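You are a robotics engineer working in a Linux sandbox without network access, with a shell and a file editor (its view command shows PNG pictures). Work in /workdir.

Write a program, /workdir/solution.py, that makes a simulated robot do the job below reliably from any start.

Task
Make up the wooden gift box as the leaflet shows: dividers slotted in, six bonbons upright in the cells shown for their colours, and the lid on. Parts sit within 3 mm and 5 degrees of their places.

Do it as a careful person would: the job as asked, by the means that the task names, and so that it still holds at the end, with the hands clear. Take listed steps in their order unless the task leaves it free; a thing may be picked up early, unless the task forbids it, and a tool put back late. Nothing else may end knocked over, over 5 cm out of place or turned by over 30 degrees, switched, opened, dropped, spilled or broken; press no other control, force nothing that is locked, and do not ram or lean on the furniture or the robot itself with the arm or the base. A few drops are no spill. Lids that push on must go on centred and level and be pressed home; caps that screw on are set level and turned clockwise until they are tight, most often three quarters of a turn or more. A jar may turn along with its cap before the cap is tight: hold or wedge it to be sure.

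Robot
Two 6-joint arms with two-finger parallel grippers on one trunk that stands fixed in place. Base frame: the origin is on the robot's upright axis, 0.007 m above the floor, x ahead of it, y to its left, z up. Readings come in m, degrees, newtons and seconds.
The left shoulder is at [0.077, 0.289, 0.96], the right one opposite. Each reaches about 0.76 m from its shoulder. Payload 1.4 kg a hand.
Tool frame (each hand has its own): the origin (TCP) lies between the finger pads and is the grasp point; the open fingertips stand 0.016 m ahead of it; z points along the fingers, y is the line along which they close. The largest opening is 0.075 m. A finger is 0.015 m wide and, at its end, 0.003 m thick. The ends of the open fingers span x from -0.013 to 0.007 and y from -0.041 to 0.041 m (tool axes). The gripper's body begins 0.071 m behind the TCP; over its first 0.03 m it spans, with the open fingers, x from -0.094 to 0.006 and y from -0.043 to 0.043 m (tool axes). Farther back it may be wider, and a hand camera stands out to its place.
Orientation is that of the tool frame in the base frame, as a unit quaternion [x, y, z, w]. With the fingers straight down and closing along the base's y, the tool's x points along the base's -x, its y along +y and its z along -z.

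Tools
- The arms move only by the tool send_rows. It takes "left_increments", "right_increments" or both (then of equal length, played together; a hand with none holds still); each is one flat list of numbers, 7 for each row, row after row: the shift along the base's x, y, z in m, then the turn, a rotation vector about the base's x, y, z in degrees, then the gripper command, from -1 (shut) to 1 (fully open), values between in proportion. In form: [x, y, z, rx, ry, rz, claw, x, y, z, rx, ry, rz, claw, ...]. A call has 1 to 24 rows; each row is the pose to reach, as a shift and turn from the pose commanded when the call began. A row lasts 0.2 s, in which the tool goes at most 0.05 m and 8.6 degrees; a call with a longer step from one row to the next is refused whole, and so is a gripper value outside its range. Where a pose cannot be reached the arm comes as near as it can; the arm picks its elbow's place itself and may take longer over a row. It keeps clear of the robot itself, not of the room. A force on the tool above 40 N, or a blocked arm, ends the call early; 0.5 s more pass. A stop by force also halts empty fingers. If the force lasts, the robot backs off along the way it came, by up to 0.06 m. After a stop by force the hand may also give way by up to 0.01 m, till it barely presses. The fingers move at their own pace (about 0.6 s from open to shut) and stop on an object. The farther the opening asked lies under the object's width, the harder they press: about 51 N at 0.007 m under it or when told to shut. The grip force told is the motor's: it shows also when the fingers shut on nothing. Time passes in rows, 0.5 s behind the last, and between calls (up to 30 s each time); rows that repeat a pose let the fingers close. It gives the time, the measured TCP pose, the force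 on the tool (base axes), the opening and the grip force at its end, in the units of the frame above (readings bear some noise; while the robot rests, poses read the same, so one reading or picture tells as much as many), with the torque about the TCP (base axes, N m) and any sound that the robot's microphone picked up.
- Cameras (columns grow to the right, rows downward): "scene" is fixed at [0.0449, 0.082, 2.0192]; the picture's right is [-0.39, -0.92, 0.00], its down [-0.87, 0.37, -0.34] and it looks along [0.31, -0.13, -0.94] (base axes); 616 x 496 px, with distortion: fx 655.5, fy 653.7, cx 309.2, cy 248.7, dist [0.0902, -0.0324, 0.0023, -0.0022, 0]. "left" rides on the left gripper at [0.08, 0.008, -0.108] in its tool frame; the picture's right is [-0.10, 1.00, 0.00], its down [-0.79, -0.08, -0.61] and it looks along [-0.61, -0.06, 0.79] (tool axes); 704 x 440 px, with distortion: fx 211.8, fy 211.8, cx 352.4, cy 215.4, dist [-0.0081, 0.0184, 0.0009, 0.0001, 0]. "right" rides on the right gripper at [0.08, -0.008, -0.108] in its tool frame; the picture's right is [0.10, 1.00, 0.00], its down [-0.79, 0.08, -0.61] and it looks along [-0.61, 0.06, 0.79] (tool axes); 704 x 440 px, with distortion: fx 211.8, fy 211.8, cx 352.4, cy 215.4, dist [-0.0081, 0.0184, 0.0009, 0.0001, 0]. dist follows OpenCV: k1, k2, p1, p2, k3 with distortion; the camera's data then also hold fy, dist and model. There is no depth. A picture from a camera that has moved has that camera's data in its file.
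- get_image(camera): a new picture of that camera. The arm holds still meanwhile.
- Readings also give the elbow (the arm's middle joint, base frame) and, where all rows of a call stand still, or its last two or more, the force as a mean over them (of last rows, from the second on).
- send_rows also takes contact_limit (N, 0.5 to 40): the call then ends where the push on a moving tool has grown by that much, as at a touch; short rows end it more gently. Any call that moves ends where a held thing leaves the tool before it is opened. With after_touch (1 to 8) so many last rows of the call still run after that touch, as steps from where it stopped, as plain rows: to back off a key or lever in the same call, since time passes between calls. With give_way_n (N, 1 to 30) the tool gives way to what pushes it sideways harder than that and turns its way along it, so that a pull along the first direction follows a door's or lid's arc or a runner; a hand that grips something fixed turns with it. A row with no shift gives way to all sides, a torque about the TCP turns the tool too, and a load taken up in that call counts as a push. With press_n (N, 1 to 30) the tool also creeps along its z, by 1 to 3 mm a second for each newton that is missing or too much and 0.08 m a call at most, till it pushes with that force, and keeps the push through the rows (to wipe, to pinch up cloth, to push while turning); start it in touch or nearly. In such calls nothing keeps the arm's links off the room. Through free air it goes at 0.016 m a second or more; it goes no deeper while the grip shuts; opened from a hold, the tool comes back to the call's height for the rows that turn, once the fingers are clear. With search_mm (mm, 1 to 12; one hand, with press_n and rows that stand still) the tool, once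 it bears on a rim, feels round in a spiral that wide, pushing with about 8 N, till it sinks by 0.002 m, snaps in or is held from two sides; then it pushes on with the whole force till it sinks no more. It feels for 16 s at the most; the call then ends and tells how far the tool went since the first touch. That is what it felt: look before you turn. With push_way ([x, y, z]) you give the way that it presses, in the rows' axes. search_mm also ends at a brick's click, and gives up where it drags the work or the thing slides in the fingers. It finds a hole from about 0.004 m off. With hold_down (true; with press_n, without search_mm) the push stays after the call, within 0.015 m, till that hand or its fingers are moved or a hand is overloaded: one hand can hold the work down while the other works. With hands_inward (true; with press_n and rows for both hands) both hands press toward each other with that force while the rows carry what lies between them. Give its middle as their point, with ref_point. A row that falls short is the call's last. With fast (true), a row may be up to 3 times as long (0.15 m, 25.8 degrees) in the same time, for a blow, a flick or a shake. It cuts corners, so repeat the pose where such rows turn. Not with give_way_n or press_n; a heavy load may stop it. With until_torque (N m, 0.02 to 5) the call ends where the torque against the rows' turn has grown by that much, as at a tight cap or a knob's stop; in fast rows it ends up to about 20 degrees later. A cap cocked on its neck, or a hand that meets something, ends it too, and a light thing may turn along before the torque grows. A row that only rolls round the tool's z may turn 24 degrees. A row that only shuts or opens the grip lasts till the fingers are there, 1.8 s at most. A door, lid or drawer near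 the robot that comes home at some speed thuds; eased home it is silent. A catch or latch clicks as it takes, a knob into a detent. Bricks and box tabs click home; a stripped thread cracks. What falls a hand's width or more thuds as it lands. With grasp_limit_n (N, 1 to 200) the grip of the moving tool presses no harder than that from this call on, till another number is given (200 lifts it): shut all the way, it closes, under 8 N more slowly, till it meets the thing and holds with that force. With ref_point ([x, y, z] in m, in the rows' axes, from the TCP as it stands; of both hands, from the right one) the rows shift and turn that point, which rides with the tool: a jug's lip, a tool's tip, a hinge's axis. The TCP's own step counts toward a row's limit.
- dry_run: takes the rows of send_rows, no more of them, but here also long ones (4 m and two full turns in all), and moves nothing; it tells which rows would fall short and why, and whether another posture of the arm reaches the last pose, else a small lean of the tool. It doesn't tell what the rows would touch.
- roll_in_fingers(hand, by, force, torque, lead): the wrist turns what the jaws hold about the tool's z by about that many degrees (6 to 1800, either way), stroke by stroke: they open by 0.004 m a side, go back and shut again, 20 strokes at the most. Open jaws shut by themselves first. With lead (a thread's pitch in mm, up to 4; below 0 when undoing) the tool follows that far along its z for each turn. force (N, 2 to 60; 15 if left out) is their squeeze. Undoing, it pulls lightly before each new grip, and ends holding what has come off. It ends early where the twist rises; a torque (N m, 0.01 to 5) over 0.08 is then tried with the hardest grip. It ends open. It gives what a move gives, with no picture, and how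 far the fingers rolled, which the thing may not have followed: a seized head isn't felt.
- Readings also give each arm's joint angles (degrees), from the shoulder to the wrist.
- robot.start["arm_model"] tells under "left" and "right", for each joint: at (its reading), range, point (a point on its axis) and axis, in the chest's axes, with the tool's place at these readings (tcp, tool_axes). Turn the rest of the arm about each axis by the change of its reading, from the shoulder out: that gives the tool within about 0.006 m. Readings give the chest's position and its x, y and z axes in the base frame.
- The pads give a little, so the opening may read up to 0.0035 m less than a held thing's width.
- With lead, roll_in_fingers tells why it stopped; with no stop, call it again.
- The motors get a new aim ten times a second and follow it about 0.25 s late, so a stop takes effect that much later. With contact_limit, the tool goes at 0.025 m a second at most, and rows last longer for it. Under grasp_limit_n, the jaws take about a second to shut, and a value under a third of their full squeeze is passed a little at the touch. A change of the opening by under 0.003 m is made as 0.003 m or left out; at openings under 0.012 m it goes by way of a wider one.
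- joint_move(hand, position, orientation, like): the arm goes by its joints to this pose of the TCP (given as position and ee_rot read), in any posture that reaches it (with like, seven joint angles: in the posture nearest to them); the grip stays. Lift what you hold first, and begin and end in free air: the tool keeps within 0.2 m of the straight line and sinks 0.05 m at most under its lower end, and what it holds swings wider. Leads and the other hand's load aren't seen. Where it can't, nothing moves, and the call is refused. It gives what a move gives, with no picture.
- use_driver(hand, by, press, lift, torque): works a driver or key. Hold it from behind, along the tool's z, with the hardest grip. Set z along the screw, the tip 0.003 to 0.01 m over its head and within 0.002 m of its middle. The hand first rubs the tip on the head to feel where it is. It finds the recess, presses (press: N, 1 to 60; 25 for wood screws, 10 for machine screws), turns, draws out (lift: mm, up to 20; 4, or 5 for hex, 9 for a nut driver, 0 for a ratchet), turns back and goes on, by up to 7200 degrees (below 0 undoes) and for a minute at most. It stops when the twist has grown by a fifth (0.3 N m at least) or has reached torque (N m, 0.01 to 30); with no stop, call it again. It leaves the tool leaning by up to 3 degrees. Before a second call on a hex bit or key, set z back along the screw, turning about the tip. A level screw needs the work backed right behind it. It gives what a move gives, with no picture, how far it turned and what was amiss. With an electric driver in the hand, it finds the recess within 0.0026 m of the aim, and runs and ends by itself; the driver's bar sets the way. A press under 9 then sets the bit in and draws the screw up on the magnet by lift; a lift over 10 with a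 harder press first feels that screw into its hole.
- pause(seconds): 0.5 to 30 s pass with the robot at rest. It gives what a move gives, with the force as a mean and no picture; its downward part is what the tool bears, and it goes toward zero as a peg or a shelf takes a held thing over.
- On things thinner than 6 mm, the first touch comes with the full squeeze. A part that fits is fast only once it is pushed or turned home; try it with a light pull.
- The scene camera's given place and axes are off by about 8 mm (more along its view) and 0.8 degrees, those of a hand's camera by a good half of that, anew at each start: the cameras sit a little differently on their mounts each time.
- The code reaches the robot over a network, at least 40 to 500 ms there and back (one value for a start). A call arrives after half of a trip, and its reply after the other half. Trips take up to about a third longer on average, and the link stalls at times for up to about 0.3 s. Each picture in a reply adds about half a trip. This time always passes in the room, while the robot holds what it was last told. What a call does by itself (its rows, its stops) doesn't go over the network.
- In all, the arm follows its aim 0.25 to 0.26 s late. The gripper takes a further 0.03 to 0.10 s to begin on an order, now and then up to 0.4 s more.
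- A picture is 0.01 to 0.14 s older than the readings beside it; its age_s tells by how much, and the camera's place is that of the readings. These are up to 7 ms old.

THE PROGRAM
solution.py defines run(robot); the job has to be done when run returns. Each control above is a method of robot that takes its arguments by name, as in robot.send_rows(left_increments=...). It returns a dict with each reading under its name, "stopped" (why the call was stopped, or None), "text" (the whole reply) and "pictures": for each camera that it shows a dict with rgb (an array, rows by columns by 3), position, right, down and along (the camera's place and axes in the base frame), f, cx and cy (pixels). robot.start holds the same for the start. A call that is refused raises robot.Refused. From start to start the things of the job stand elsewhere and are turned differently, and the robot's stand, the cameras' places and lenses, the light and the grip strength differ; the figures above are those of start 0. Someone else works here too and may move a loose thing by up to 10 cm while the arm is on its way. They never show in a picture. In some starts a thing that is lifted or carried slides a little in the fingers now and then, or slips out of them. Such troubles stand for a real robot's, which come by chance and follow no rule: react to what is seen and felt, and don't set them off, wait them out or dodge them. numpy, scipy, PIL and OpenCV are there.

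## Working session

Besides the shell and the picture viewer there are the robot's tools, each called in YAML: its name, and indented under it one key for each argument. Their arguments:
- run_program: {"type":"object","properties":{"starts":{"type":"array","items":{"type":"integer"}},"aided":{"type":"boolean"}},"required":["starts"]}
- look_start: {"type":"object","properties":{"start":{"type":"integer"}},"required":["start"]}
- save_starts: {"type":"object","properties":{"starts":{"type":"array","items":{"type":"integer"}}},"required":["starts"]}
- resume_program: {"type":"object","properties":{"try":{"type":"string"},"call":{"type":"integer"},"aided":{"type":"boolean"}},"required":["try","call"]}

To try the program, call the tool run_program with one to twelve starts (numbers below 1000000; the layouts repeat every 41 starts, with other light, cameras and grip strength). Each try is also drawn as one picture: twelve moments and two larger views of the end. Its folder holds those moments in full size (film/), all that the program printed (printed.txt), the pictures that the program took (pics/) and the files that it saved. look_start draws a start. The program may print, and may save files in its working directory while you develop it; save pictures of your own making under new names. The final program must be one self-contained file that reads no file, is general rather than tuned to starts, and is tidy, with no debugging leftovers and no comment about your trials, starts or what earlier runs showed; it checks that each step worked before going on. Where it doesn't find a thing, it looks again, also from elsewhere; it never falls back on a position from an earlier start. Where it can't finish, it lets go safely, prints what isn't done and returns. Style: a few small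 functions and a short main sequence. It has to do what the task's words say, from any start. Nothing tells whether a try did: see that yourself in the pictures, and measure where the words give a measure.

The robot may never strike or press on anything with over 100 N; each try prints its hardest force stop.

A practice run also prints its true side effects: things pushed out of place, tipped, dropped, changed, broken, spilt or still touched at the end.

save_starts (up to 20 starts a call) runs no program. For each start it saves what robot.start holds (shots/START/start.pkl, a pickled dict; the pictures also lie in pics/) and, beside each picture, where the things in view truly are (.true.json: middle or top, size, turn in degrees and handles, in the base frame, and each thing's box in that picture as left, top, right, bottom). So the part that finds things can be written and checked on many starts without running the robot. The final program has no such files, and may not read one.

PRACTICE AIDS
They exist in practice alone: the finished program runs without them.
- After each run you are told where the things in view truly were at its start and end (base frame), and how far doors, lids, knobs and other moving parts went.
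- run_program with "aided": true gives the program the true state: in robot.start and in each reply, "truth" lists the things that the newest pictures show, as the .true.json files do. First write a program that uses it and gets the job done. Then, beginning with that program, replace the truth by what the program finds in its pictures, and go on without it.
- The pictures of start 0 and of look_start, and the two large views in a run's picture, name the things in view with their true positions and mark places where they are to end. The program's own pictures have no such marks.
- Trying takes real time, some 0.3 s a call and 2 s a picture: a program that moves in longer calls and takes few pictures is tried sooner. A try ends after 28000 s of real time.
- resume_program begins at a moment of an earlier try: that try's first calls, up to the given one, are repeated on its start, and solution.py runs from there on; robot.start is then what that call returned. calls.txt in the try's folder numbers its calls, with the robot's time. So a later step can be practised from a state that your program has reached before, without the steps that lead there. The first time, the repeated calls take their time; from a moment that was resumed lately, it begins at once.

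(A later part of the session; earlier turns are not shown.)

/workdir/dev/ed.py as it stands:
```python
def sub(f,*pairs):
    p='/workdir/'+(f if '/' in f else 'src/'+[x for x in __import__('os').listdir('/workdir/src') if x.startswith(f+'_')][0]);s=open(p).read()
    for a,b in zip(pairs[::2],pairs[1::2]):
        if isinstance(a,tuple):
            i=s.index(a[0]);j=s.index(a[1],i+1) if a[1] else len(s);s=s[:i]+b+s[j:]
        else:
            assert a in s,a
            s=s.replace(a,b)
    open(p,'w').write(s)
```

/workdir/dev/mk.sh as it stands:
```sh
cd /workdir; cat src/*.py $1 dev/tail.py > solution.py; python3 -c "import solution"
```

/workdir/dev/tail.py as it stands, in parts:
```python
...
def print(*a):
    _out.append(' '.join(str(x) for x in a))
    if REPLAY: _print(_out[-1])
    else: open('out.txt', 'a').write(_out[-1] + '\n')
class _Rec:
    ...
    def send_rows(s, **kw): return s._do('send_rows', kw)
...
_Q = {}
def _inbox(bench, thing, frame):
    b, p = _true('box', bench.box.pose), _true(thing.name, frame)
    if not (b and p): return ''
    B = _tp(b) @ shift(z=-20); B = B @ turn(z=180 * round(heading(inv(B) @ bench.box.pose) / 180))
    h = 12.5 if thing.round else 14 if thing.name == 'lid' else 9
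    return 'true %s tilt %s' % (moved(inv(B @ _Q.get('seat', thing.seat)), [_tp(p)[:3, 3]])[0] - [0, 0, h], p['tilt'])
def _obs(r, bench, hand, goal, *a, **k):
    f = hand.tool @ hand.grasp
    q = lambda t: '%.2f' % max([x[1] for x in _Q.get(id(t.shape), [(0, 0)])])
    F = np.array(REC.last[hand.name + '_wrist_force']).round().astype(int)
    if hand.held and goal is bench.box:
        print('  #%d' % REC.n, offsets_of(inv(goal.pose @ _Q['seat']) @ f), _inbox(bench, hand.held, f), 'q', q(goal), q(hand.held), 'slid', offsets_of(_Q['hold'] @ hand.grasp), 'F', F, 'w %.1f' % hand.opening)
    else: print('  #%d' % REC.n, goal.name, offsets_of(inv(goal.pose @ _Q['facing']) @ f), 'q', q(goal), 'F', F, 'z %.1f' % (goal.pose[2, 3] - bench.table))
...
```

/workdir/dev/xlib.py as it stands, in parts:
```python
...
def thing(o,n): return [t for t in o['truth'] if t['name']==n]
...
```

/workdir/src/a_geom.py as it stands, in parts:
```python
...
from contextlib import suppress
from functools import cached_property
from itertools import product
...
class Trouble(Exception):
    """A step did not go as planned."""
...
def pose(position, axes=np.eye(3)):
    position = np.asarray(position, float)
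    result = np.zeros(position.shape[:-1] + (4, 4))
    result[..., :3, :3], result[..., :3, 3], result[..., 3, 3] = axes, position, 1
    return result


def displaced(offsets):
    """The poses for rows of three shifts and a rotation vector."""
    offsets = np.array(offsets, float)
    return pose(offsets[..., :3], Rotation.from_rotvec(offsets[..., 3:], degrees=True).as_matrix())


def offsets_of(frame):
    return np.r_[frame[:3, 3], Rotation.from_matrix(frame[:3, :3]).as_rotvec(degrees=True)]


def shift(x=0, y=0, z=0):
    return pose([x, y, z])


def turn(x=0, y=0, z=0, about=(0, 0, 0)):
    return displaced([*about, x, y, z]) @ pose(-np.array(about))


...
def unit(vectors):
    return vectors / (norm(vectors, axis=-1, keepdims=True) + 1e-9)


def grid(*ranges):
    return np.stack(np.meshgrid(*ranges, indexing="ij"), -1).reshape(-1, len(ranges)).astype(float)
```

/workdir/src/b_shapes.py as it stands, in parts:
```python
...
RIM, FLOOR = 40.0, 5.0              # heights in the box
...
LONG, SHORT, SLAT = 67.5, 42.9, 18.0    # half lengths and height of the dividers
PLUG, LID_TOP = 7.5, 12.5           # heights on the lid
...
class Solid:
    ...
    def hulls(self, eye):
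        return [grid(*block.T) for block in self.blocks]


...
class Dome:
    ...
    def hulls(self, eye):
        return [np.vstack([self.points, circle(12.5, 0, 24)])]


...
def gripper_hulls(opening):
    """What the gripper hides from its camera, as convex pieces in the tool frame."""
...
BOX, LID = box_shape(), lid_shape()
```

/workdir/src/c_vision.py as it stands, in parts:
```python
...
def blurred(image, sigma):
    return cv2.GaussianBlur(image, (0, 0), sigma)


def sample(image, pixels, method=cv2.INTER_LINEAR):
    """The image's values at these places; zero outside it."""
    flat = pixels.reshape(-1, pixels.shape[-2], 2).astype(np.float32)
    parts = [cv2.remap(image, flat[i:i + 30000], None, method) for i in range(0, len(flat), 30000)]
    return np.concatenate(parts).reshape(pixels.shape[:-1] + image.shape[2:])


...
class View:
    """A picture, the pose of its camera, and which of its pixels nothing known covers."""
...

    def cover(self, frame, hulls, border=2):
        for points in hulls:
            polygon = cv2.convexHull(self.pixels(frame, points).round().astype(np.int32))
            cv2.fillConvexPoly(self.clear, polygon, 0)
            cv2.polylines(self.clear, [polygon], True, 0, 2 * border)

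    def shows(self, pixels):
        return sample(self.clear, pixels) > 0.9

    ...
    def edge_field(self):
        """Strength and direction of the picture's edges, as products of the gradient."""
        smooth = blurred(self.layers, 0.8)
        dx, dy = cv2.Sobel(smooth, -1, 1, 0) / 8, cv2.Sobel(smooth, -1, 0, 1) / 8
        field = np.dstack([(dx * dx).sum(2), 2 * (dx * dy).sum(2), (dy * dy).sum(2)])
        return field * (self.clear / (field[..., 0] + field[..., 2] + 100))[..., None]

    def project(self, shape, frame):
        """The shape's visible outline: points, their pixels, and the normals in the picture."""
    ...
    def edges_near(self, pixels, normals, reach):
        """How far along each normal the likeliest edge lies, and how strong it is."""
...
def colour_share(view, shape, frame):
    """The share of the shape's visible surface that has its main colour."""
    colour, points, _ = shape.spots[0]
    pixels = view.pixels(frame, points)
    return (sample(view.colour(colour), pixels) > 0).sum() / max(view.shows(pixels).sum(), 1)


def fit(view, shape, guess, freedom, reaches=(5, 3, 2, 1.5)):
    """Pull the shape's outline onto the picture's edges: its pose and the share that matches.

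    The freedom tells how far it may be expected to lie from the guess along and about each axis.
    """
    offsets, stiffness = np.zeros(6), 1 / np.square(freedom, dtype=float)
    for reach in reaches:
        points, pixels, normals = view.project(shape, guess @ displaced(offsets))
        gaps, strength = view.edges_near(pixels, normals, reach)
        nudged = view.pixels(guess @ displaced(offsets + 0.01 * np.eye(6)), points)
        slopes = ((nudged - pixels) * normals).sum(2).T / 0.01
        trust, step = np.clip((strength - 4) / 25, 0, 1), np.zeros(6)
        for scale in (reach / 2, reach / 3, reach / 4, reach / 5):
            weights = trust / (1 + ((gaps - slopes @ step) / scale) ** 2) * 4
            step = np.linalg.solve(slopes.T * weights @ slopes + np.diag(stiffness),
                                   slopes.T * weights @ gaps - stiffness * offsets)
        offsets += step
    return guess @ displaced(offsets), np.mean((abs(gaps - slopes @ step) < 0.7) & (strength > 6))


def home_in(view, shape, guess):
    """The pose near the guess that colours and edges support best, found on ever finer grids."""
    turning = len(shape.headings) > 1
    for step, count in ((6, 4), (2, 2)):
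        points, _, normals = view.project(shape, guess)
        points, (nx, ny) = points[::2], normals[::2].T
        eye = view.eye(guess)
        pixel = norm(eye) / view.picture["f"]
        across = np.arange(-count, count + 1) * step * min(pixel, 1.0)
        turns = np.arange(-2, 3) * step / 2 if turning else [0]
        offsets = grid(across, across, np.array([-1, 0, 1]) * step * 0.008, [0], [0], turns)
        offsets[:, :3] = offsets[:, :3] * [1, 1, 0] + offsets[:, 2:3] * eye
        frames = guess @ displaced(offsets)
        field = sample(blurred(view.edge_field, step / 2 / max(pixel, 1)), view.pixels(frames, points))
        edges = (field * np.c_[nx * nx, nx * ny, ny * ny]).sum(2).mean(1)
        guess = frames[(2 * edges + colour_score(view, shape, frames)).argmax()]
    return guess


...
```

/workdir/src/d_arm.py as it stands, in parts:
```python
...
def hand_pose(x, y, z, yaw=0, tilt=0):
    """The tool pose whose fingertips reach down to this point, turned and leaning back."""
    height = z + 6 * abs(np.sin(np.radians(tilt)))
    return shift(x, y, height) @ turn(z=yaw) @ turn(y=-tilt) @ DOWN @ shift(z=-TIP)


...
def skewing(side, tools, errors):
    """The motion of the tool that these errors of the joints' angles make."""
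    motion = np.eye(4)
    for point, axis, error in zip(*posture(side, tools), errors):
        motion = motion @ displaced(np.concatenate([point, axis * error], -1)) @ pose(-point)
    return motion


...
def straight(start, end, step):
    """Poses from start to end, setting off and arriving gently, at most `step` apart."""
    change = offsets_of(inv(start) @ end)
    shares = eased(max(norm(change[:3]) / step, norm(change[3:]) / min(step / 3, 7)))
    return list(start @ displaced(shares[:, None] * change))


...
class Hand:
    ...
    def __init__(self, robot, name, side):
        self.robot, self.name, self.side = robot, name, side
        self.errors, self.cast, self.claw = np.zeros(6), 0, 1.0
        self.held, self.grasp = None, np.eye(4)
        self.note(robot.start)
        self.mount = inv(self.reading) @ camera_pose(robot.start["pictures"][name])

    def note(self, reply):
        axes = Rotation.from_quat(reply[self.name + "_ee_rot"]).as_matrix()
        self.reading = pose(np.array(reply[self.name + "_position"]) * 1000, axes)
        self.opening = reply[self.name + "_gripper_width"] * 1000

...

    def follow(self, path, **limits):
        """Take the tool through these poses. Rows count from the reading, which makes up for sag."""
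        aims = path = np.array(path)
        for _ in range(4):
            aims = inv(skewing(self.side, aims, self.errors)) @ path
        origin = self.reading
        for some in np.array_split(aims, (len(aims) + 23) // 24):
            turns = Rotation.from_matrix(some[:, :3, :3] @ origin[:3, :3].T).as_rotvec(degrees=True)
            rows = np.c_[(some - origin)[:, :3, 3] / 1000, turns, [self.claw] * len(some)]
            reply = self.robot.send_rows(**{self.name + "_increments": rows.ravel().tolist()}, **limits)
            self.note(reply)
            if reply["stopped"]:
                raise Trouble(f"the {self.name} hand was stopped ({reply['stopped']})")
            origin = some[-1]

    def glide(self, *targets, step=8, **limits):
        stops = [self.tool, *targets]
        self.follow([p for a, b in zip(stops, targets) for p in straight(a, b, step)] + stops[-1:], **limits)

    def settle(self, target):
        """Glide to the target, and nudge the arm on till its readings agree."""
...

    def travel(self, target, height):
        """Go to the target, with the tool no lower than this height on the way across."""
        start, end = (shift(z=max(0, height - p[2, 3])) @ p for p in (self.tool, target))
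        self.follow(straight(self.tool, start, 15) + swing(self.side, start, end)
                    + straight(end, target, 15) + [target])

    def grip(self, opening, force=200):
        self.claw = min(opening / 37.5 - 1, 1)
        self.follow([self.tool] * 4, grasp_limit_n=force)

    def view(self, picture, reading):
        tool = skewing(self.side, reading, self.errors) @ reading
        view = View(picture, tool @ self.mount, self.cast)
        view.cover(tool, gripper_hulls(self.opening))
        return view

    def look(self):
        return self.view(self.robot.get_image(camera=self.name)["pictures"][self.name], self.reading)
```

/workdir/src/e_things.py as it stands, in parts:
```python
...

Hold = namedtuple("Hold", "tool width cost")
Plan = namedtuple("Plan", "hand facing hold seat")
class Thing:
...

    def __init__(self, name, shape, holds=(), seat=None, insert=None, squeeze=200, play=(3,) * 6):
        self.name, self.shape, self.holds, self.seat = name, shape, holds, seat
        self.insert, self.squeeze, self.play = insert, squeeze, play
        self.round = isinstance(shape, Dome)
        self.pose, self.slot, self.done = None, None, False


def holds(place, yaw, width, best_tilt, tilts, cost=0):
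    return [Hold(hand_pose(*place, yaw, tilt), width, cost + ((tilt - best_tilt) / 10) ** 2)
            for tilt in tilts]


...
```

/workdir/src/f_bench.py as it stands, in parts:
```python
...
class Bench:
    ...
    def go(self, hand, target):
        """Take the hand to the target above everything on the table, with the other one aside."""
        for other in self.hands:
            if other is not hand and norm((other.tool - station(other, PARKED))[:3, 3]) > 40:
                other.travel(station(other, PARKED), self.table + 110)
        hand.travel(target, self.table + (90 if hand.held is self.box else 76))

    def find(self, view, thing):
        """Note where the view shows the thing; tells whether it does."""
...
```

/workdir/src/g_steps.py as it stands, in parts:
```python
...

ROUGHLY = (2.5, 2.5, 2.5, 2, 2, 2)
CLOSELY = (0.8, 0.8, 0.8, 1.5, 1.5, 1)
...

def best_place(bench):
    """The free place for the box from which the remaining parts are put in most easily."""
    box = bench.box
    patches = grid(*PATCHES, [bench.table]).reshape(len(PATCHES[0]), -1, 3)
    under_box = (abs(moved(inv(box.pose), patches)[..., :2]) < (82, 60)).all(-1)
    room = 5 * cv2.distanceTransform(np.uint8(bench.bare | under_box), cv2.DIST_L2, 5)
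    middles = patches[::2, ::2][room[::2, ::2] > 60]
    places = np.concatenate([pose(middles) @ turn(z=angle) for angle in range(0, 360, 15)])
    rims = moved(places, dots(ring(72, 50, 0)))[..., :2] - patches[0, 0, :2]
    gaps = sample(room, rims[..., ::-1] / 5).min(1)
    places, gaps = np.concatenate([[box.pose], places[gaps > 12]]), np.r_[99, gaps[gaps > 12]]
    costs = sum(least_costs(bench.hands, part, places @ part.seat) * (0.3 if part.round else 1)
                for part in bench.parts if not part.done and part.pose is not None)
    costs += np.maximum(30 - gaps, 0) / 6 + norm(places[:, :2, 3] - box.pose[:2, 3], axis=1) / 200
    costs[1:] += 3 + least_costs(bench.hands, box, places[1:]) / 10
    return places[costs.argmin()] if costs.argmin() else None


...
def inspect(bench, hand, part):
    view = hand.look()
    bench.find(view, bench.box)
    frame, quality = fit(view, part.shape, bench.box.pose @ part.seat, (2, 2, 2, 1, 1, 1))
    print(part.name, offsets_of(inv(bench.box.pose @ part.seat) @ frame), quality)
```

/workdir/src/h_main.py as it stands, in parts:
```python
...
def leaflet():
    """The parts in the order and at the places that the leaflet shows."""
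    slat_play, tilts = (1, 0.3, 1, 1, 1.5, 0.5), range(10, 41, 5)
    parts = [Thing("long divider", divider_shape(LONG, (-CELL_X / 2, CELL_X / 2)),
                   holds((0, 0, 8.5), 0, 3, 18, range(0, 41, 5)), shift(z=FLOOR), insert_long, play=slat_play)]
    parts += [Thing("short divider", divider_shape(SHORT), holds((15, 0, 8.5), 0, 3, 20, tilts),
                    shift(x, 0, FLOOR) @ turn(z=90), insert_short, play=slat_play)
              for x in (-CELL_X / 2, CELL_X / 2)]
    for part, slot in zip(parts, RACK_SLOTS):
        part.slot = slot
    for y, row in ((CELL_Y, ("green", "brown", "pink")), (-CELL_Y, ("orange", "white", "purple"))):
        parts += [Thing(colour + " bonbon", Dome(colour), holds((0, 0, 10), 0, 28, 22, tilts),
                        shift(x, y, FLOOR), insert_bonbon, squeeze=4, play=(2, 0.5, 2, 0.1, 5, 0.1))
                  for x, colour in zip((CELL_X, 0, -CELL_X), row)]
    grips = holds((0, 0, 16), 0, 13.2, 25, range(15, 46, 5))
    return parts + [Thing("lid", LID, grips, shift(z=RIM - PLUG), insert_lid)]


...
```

View /workdir/tmp/a.png

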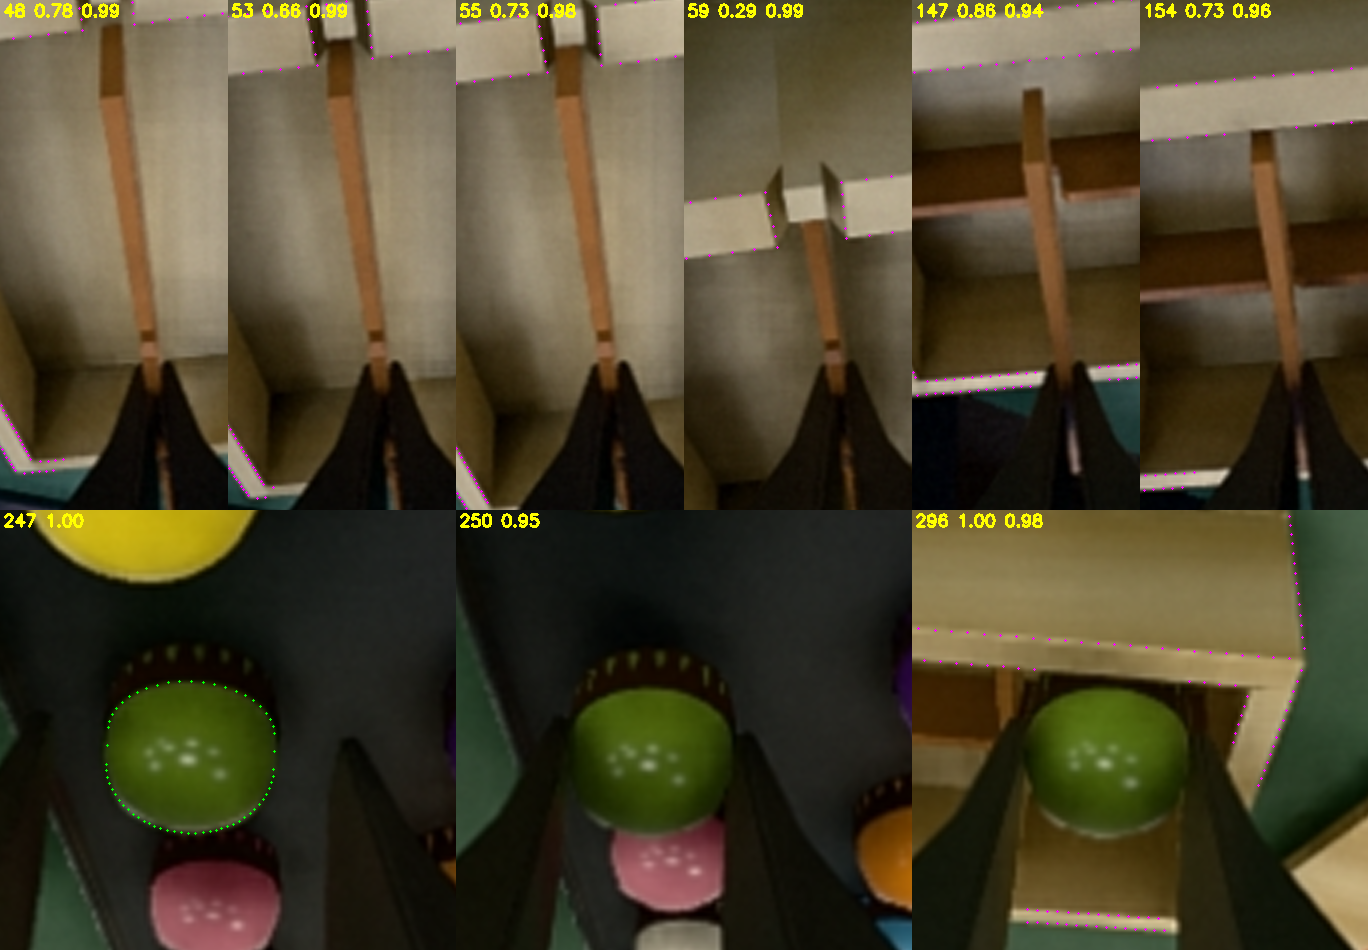

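```bash
cd /workdir/dev; python3 - <<'E'
from ed import sub
sub('a',"from functools","from copy import copy\nfrom functools")
sub('c',('    def cover(','    def shows'),'''    def without(self, frame, hulls):
        """This view, less what these convex pieces of a thing at that pose hide."""
        view = copy(self)
        view.clear, view.colour_maps = self.clear.copy(), {}
        for points in hulls:
            polygon = cv2.convexHull(self.pixels(frame, points).round().astype(np.int32))
            cv2.fillConvexPoly(view.clear, polygon, 0)
            cv2.polylines(view.clear, [polygon], True, 0, 4)
        return view

''',"        return field * (self.clear / (field[..., 0] + field[..., 2] + 100))[..., None]","        return field / (field[..., :1] + field[..., 2:] + 100)",
"field = sample(blurred(view.edge_field, step / 2 / max(pixel, 1)), view.pixels(frames, points))",
"""field = blurred(view.edge_field * view.clear[..., None], step / 2 / max(pixel, 1))
        field = sample(field, view.pixels(frames, points))""",
('def fit(','def home_in'),'''def fit(view, shape, guess, freedom, reaches=(5, 3, 2, 1.5), pivot=np.eye(4)):
    """Pull the shape's outline onto the picture's edges: its pose and the share that matches.

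    The freedom tells how far it may lie from the guess, along and about the pivot's axes.
    """
    def frames(offsets):
        return guess @ pivot @ displaced(offsets) @ inv(pivot)

    offsets, stiffness = np.zeros(6), 1 / np.square(freedom, dtype=float)
    for reach in reaches:
        points, pixels, normals = view.project(shape, frames(offsets))
        gaps, strength = view.edges_near(pixels, normals, reach)
        nudged = view.pixels(frames(offsets + 0.01 * np.eye(6)), points)
        slopes = ((nudged - pixels) * normals).sum(2).T / 0.01
        trust, step = np.clip((strength - 4) / 25, 0, 1), np.zeros(6)
        for scale in (reach / 2, reach / 3, reach / 4, reach / 5):
            weights = trust / (1 + ((gaps - slopes @ step) / scale) ** 2) * 4
            step = np.linalg.solve(slopes.T * weights @ slopes + np.diag(stiffness),
                                   slopes.T * weights @ gaps - stiffness * offsets)
        offsets += step
    return frames(offsets), np.mean((abs(gaps - slopes @ step) < 0.7) & (strength > 6))


''')
sub('d',('    def follow(','    def travel('),'''    def follow(self, path, **limits):
        """Take the tool through these poses, allowing for the joints' errors and their sag."""
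        aims = path = np.array(path)
        for _ in range(4):
            aims = inv(skewing(self.side, aims, self.errors)) @ path
        for some in np.array_split(pose(-self.sag) @ aims, (len(aims) + 23) // 24):
            turns = Rotation.from_matrix((some @ inv(self.command))[:, :3, :3]).as_rotvec(degrees=True)
            rows = np.c_[(some - self.command)[:, :3, 3] / 1000, turns, [self.claw] * len(some)]
            reply = self.robot.send_rows(**{self.name + "_increments": rows.ravel().tolist()}, **limits)
            self.note(reply)
            self.command = self.reading if reply["stopped"] or "out of reach" in reply["text"] else some[-1]
            if reply["stopped"]:
                raise Trouble(f"the {self.name} hand was stopped: {reply['stopped']}")
        self.sag += 0.2 * ((self.reading - self.command)[:3, 3] - self.sag)

    def glide(self, *targets, step=10, **limits):
        stops = [self.tool, *targets]
        self.follow([p for a, b in zip(stops, targets) for p in straight(a, b, step)] + stops[-1:], **limits)

''',"self.held, self.grasp = None, np.eye(4)\n        self.note(robot.start)","self.held, self.hold, self.grasp = None, None, None\n        self.note(robot.start)\n        self.command, self.sag = self.reading, np.zeros(3)",
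('        view = View(picture','    def look'),'''        return View(picture, tool @ self.mount, self.cast).without(tool, gripper_hulls(self.opening))

''',('    def grip(','    def view('),'''    def grip(self, opening, force=200):
        self.claw = min(opening / 37.5 - 1, 1)
        rows = {self.name + "_increments": [0, 0, 0, 0, 0, 0, self.claw] * 3}
        self.note(self.robot.send_rows(**rows, grasp_limit_n=force))

''',"norm(change[3:]) / min(step / 3, 7)","norm(change[3:]) / min(step / 2, 7)")
sub('e','"tool width cost"','"spot tool width cost"',"    return [Hold(hand_pose(*place, yaw, tilt), width, cost + ((tilt - best_tilt) / 10) ** 2)\n            for tilt in tilts]",
"""    return [Hold(pose(place) @ shift(z=4) @ turn(z=yaw), hand_pose(*place, yaw, tilt), width,
                 cost + ((tilt - best_tilt) / 10) ** 2) for tilt in tilts]""",", play=(3,) * 6","","self.insert, self.squeeze, self.play = insert, squeeze, play","self.insert, self.squeeze = insert, squeeze")
sub('h',"slat_play, tilts = (1, 0.3, 1, 1, 1.5, 0.5), range","tilts = range",", play=slat_play","",", play=(2, 0.5, 2, 0.1, 5, 0.1)","")
sub('g',('ROUGHLY =','def best_place'),'''ROUGHLY = (3, 3, 4, 3, 3, 3)
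CLOSELY = (1.5, 1.3, 1.5, 2, 2, 1.5)
EXACTLY = (1.2, 0.9, 2.5, 2, 1.5, 0.8)
IN_FINGERS = (0.15, 0.2, 1, 0.5, 2, 0.5)


def over_the_walls(view, box):
    """The view of what lies in the box, less what its nearer walls hide."""
    eye = view.eye(box.pose)
    walls = [wall for wall in BOX.blocks[:4] if (eye - wall.mean(0))[:2] @ unit(wall.mean(0)[:2]) > -4]
    return view.without(box.pose, [grid(*wall.T) for wall in walls])


def check_grasp(hand, view):
    """See that the thing is still in the fingers, and note if it has slid in them."""
    shape, before = hand.held.shape, hand.tool @ hand.grasp
    frame, quality = fit(view, shape, before, IN_FINGERS, pivot=hand.hold.spot)
    if colour_share(view, shape, frame) < 0.3 and quality < 0.7:
        raise Trouble(f"the {hand.held.name} is not in the hand")
    points, pixels, _ = view.project(shape, frame)
    if norm(view.pixels(before, points) - pixels, axis=1).max() > 1.5:
        hand.grasp = inv(hand.tool) @ frame


def observe(bench, hand, goal):
    whole = view = hand.look()
    before = goal.pose
    if hand.held:
        frame = hand.tool @ hand.grasp
        view = view.without(frame, hand.held.shape.hulls(view.eye(frame)))
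    if not bench.find(view, goal):
        raise Trouble(f"the {goal.name} is not where it was")
    if norm(offsets_of(inv(before) @ goal.pose)) > 25:
        raise Trouble(f"the {goal.name} has been moved")
    if hand.held:
        check_grasp(hand, whole if hand.held.shape is LID else over_the_walls(whole, goal))


def steer(bench, hand, goal, offset, tolerance):
    """Bring what the hand holds, or is about to hold, to this offset from the goal."""
    for lenience in (1, 1, 1.2, 1.4, 1.7, 2, 2):
        hand.glide(goal.pose @ offset @ inv(hand.grasp))
        observe(bench, hand, goal)
        error = offsets_of(inv(goal.pose @ offset) @ hand.tool @ hand.grasp)
        if (abs(error) / tolerance).max() < lenience:
            return
    raise Trouble(f"the hand does not come into line with the {goal.name}")


def pick(bench, thing, plan):
    hand, above = plan.hand, shift(z=22) @ plan.facing
    hand.hold, hand.grasp = plan.hold, inv(plan.hold.tool)
    hand.grip(plan.hold.width + 20)
    bench.go(hand, thing.pose @ above @ plan.hold.tool)
    observe(bench, hand, thing)
    hand.glide(thing.pose @ above @ plan.hold.tool)
    steer(bench, hand, thing, plan.facing, CLOSELY)
    hand.grip(0, thing.squeeze)
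    error = offsets_of(inv(plan.hold.spot) @ plan.hold.tool @ inv(hand.tool) @ thing.pose @ plan.facing @ plan.hold.spot)
    hand.held = thing
    hand.grasp = hand.grasp @ plan.hold.spot @ displaced(error * [1, 0, 1, 0, 1, 0]) @ inv(plan.hold.spot)
    hand.glide(shift(z=16) @ hand.tool, step=6)
    check_grasp(hand, hand.look())


def let_go(hand, gap):
    thing, hand.held = hand.held, None
    thing.pose, thing.slot = hand.tool @ hand.grasp, None
    hand.grip(hand.opening + gap, thing.squeeze)
    hand.glide(shift(z=45) @ hand.tool)


def slanted(seat, reach, inward, height, slant):
    """A pose over the seat with the edge that lies `reach` toward the camera hanging lowest."""
    return seat @ shift(inward, 0, height) @ turn(y=-slant, about=(-reach, 0, 0))


def lead(bench, hand, *offsets, step=5):
    hand.glide(*[bench.box.pose @ offset @ inv(hand.grasp) for offset in offsets], step=step)
    observe(bench, hand, bench.box)


def insert_long(bench, hand, seat):
    """Hook one end into its groove, draw it to the groove's back, and swing the other end in."""
    rim = RIM - FLOOR
    steer(bench, hand, bench.box, slanted(seat, LONG, 1.4, rim + 3, 5), EXACTLY)
    lead(bench, hand, slanted(seat, LONG, 1.4, rim - 7, 5))
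    lead(bench, hand, slanted(seat, LONG, -2, rim - 7, 5), slanted(seat, LONG, -4, rim - 8, 0), step=3)
    lead(bench, hand, shift(z=-2.5) @ seat)
    let_go(hand, 14)


def insert_short(bench, hand, seat):
    """Slip the divider between the walls end first, then set its notch over the long one's."""
    rim = RIM - FLOOR
    steer(bench, hand, bench.box, slanted(seat, SHORT, 3, rim + 3, 6), ROUGHLY)
    lead(bench, hand, slanted(seat, SHORT, 3, rim - 5, 6), slanted(seat, SHORT, -2, rim - 5, 6),
         slanted(seat, SHORT, -4, rim - 7, 0), step=4)
    steer(bench, hand, bench.box, shift(z=SLAT + 4) @ seat, EXACTLY)
    lead(bench, hand, shift(z=11) @ seat)
    lead(bench, hand, shift(z=-2.5) @ seat)
    let_go(hand, 14)


def insert_bonbon(bench, hand, seat):
    steer(bench, hand, bench.box, shift(z=20) @ seat, ROUGHLY)
    steer(bench, hand, bench.box, shift(z=0.5) @ seat, CLOSELY)
    let_go(hand, 4)


def insert_lid(bench, hand, seat):
    steer(bench, hand, bench.box, slanted(seat, 64, 2.5, PLUG + 3, 4), EXACTLY)
    lead(bench, hand, slanted(seat, 64, 2.5, 1.5, 4))
    lead(bench, hand, slanted(seat, 64, -2, 1.5, 4), slanted(seat, 64, -4, -1, 0))
    lead(bench, hand, shift(z=-2.5) @ seat)
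    let_go(hand, 20)


''',"    frame, quality = fit(view, part.shape","    frame, quality = fit(over_the_walls(view, bench.box), part.shape","    print(part.name, offsets_of(inv(bench.box.pose @ part.seat) @ frame), quality)","    return offsets_of(inv(bench.box.pose @ part.seat) @ frame), '%.2f' % quality","(2, 2, 2, 1, 1, 1)","(2, 2, 0.1, 0.1, 0.1, 1)")
sub('dev/tail.py',"'slid', offsets_of(_Q['hold'] @ hand.grasp), 'F', F, 'w %.1f' % hand.opening","'slid', offsets_of(_Q['hold'] @ hand.grasp)[[0, 2, 4]], 'F%d' % F[2], 'w%.1f' % hand.opening","[-700:]","[-300:]","'true %s tilt %s'","'T%s %s'")
E
sh mk.sh
```

```text
(no output)
```

run_program:
  starts: [5,20,7,25]
  aided: true

```text
start 5: the program ran to its end; ended at 290 s after 133 calls; force stops 0; side effects: gift box is still touched; gift long is still touched; gift long does not stay where it was left; gift short does not stay where it was left; gift box does not stay where it was left; picture: runs/012_start5/film.png
truly, at the start (base frame, m): wooden gift box middle [0.311, 0.053, 0.766], turned -44.0 degrees; long divider middle [0.338, 0.277, 0.767], turned -18.0 degrees; short divider middle [0.326, 0.239, 0.767], turned -18.0 degrees; short divider middle [0.313, 0.201, 0.767], turned -18.0 degrees; brown bonbon middle [0.31, -0.164, 0.763], turned 97.0 degrees; purple bonbon middle [0.368, -0.157, 0.763], turned 97.0 degrees; green bonbon middle [0.375, -0.214, 0.763], turned 97.0 degrees; orange bonbon middle [0.425, -0.149, 0.763], turned 97.0 degrees; pink bonbon middle [0.432, -0.207, 0.763], turned 97.0 degrees; white bonbon middle [0.49, -0.199, 0.763], turned 97.0 degrees; gift box lid middle [0.493, 0.142, 0.76], turned 110.0 degrees; yellow bonbon middle [0.317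, -0.221, 0.763], turned 97.0 degrees; slat rack middle [0.326, 0.239, 0.755], turned -108.0 degrees; bonbon dish middle [0.4, -0.182, 0.75], turned -83.0 degrees; blue bonbon middle [0.483, -0.142, 0.763], turned 97.0 degrees
truly, at the end (base frame, m): wooden gift box middle [0.262, -0.178, 0.791], turned 179.0 degrees; long divider middle [0.263, -0.179, 0.785], turned 179.0 degrees; short divider middle [0.241, -0.178, 0.784], turned 89.0 degrees; short divider middle [0.285, -0.179, 0.786], turned 89.0 degrees; brown bonbon middle [0.311, -0.164, 0.761], turned 97.0 degrees; purple bonbon middle [0.368, -0.157, 0.763], turned 97.0 degrees; green bonbon middle [0.306, -0.157, 0.79], turned 95.0 degrees; orange bonbon middle [0.425, -0.149, 0.763], turned 97.0 degrees; pink bonbon middle [0.433, -0.207, 0.763], turned 97.0 degrees; white bonbon middle [0.49, -0.199, 0.763], turned 97.0 degrees; gift box lid middle [0.493, 0.142, 0.76], turned 110.0 degrees; yellow bonbon middle [0.318, -0.222, 0.762], turned 97.0 degrees; bonbon dish middle [0.4, -0.182, 0.75], turned -83.0 degrees; blue bonbon middle [0.483, -0.142, 0.763], turned 97.0 degrees; slat rack middle [0.327, 0.242, 0.755], turned -108.0 degrees; price rail middle [0.569, 0.586, 0.772], turned 2.0 degrees
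 f(*a, **k)
  File "solution.py", line 802, in observe
    raise Trouble(f"the {goal.name} has been moved")
<run_path>.Trouble: the brown bonbon has been moved

END calls 133 pics 53 t 289.8 cpu 18

start 20: the program ran to its end; ended at 167 s after 94 calls; force stops 0; side effects: gift rack is still touched; picture: runs/012_start20/film.png
truly, at the start (base frame, m): wooden gift box middle [0.475, 0.004, 0.756], turned 104.0 degrees; long divider middle [0.372, 0.235, 0.757], turned -3.0 degrees; short divider middle [0.37, 0.195, 0.757], turned -3.0 degrees; short divider middle [0.368, 0.155, 0.757], turned -3.0 degrees; brown bonbon middle [0.289, -0.163, 0.753], turned 98.0 degrees; purple bonbon middle [0.347, -0.155, 0.753], turned 98.0 degrees; green bonbon middle [0.355, -0.212, 0.753], turned 98.0 degrees; orange bonbon middle [0.404, -0.147, 0.753], turned 98.0 degrees; pink bonbon middle [0.412, -0.204, 0.753], turned 98.0 degrees; white bonbon middle [0.47, -0.196, 0.753], turned 98.0 degrees; gift box lid middle [0.512, 0.187, 0.75], turned -100.0 degrees; yellow bonbon middle [0.297, -0.22, 0.753], turned 98.0 degrees; bonbon dish middle [0.379, -0.18, 0.74], turned -82.0 degrees; blue bonbon middle [0.461, -0.139, 0.753], turned 98.0 degrees; slat rack middle [0.37, 0.195, 0.745], turned -93.0 degrees
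truly, at the end (base frame, m): wooden gift box middle [0.474, 0.007, 0.756], turned 103.0 degrees; long divider middle [0.474, 0.007, 0.75], turned -77.0 degrees; short divider middle [0.479, -0.015, 0.75], turned 13.0 degrees; short divider middle [0.369, 0.158, 0.757], turned -3.0 degrees; brown bonbon middle [0.289, -0.163, 0.753], turned 98.0 degrees; purple bonbon middle [0.347, -0.155, 0.753], turned 98.0 degrees; green bonbon middle [0.355, -0.212, 0.753], turned 98.0 degrees; orange bonbon middle [0.404, -0.147, 0.753], turned 98.0 degrees; pink bonbon middle [0.412, -0.204, 0.753], turned 98.0 degrees; white bonbon middle [0.47, -0.196, 0.753], turned 98.0 degrees; gift box lid middle [0.512, 0.187, 0.75], turned -100.0 degrees; slat rack middle [0.371, 0.197, 0.745], turned -93.0 degrees; yellow bonbon middle [0.297, -0.22, 0.753], turned 98.0 degrees; blue bonbon middle [0.461, -0.139, 0.753], turned 98.0 degrees; bonbon dish middle [0.379, -0.18, 0.74], turned -82.0 degrees; gift box leaflet middle [0.738, 0.072, 0.869], turned -87.0 degrees
n steer
    raise Trouble(f"the hand does not come into line with the {goal.name}")
<run_path>.Trouble: the hand does not come into line with the short divider

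END calls 94 pics 40 t 166.4 cpu 20

start 7: the program ran to its end; ended at 171 s after 105 calls; force stops 0; side effects: gift short is still touched; picture: runs/012_start7/film.png
truly, at the start (base frame, m): wooden gift box middle [0.538, 0.07, 0.761], turned -147.0 degrees; long divider middle [0.348, 0.242, 0.762], turned 28.0 degrees; short divider middle [0.367, 0.206, 0.762], turned 28.0 degrees; short divider middle [0.386, 0.171, 0.762], turned 28.0 degrees; brown bonbon middle [0.328, -0.072, 0.758], turned 83.0 degrees; purple bonbon middle [0.386, -0.079, 0.758], turned 83.0 degrees; green bonbon middle [0.379, -0.136, 0.758], turned 83.0 degrees; orange bonbon middle [0.444, -0.086, 0.758], turned 83.0 degrees; pink bonbon middle [0.436, -0.144, 0.758], turned 83.0 degrees; white bonbon middle [0.494, -0.151, 0.758], turned 83.0 degrees; gift box lid middle [0.575, 0.323, 0.755], turned 81.0 degrees; yellow bonbon middle [0.321, -0.129, 0.758], turned 83.0 degrees; slat rack middle [0.367, 0.206, 0.75], turned -62.0 degrees; bonbon dish middle [0.411, -0.111, 0.745], turned -97.0 degrees; blue bonbon middle [0.501, -0.094, 0.758], turned 83.0 degrees
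truly, at the end (base frame, m): wooden gift box middle [0.534, 0.069, 0.761], turned -148.0 degrees; long divider middle [0.534, 0.069, 0.755], turned 32.0 degrees; short divider middle [0.516, 0.057, 0.755], turned -58.0 degrees; short divider middle [0.554, 0.081, 0.782], turned -58.0 degrees; brown bonbon middle [0.328, -0.072, 0.758], turned 83.0 degrees; purple bonbon middle [0.386, -0.079, 0.758], turned 83.0 degrees; green bonbon middle [0.379, -0.136, 0.758], turned 83.0 degrees; orange bonbon middle [0.444, -0.086, 0.758], turned 83.0 degrees; pink bonbon middle [0.436, -0.144, 0.758], turned 83.0 degrees; white bonbon middle [0.494, -0.151, 0.758], turned 83.0 degrees; gift box lid middle [0.575, 0.323, 0.755], turned 81.0 degrees; blue bonbon middle [0.501, -0.094, 0.758], turned 83.0 degrees; gift box leaflet middle [0.777, 0.011, 0.874], turned -107.0 degrees; slat rack middle [0.367, 0.206, 0.75], turned -62.0 degrees; bonbon dish middle [0.411, -0.111, 0.745], turned -97.0 degrees; yellow bonbon middle [0.321, -0.129, 0.758], turned 83.0 degrees
ine 815, in steer
    raise Trouble(f"the hand does not come into line with the {goal.name}")
<run_path>.Trouble: the hand does not come into line with the box

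END calls 105 pics 44 t 171.1 cpu 16

start 25: the program ran to its end; ended at 166 s after 92 calls; force stops 0; side effects: gift short is still touched; picture: runs/012_start25/film.png
truly, at the start (base frame, m): wooden gift box middle [0.558, 0.009, 0.763], turned -7.0 degrees; long divider middle [0.34, 0.176, 0.764], turned -19.0 degrees; short divider middle [0.327, 0.138, 0.764], turned -19.0 degrees; short divider middle [0.314, 0.1, 0.764], turned -19.0 degrees; brown bonbon middle [0.418, -0.139, 0.759], turned 84.0 degrees; purple bonbon middle [0.476, -0.145, 0.759], turned 84.0 degrees; green bonbon middle [0.47, -0.202, 0.759], turned 84.0 degrees; orange bonbon middle [0.534, -0.15, 0.759], turned 84.0 degrees; pink bonbon middle [0.528, -0.208, 0.759], turned 84.0 degrees; white bonbon middle [0.586, -0.214, 0.759], turned 84.0 degrees; gift box lid middle [0.567, 0.193, 0.757], turned -91.0 degrees; slat rack middle [0.327, 0.138, 0.752], turned -109.0 degrees; yellow bonbon middle [0.412, -0.197, 0.759], turned 84.0 degrees; bonbon dish middle [0.502, -0.176, 0.747], turned -96.0 degrees
truly, at the end (base frame, m): wooden gift box middle [0.49, -0.01, 0.763], turned -59.0 degrees; long divider middle [0.49, -0.01, 0.757], turned -59.0 degrees; short divider middle [0.478, 0.009, 0.757], turned 32.0 degrees; short divider middle [0.314, 0.1, 0.764], turned -19.0 degrees; brown bonbon middle [0.418, -0.139, 0.759], turned 84.0 degrees; purple bonbon middle [0.476, -0.145, 0.759], turned 84.0 degrees; green bonbon middle [0.47, -0.202, 0.759], turned 84.0 degrees; orange bonbon middle [0.534, -0.15, 0.759], turned 84.0 degrees; pink bonbon middle [0.528, -0.208, 0.759], turned 84.0 degrees; white bonbon middle [0.586, -0.214, 0.759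], turned 84.0 degrees; gift box lid middle [0.567, 0.193, 0.757], turned -91.0 degrees; bonbon dish middle [0.502, -0.176, 0.747], turned -96.0 degrees; blue bonbon middle [0.591, -0.156, 0.759], turned 84.0 degrees; slat rack middle [0.328, 0.138, 0.752], turned -109.0 degrees; yellow bonbon middle [0.412, -0.197, 0.759], turned 84.0 degrees; gift box leaflet middle [0.781, 0.024, 0.876], turned -98.0 degrees
^^^^^^^^^^^^^^^^^^^
  File "solution.py", line 346, in project
    raise Trouble("too little of it is in view")
<run_path>.Trouble: too little of it is in view

END calls 92 pics 38 t 165.2 cpu 16
```

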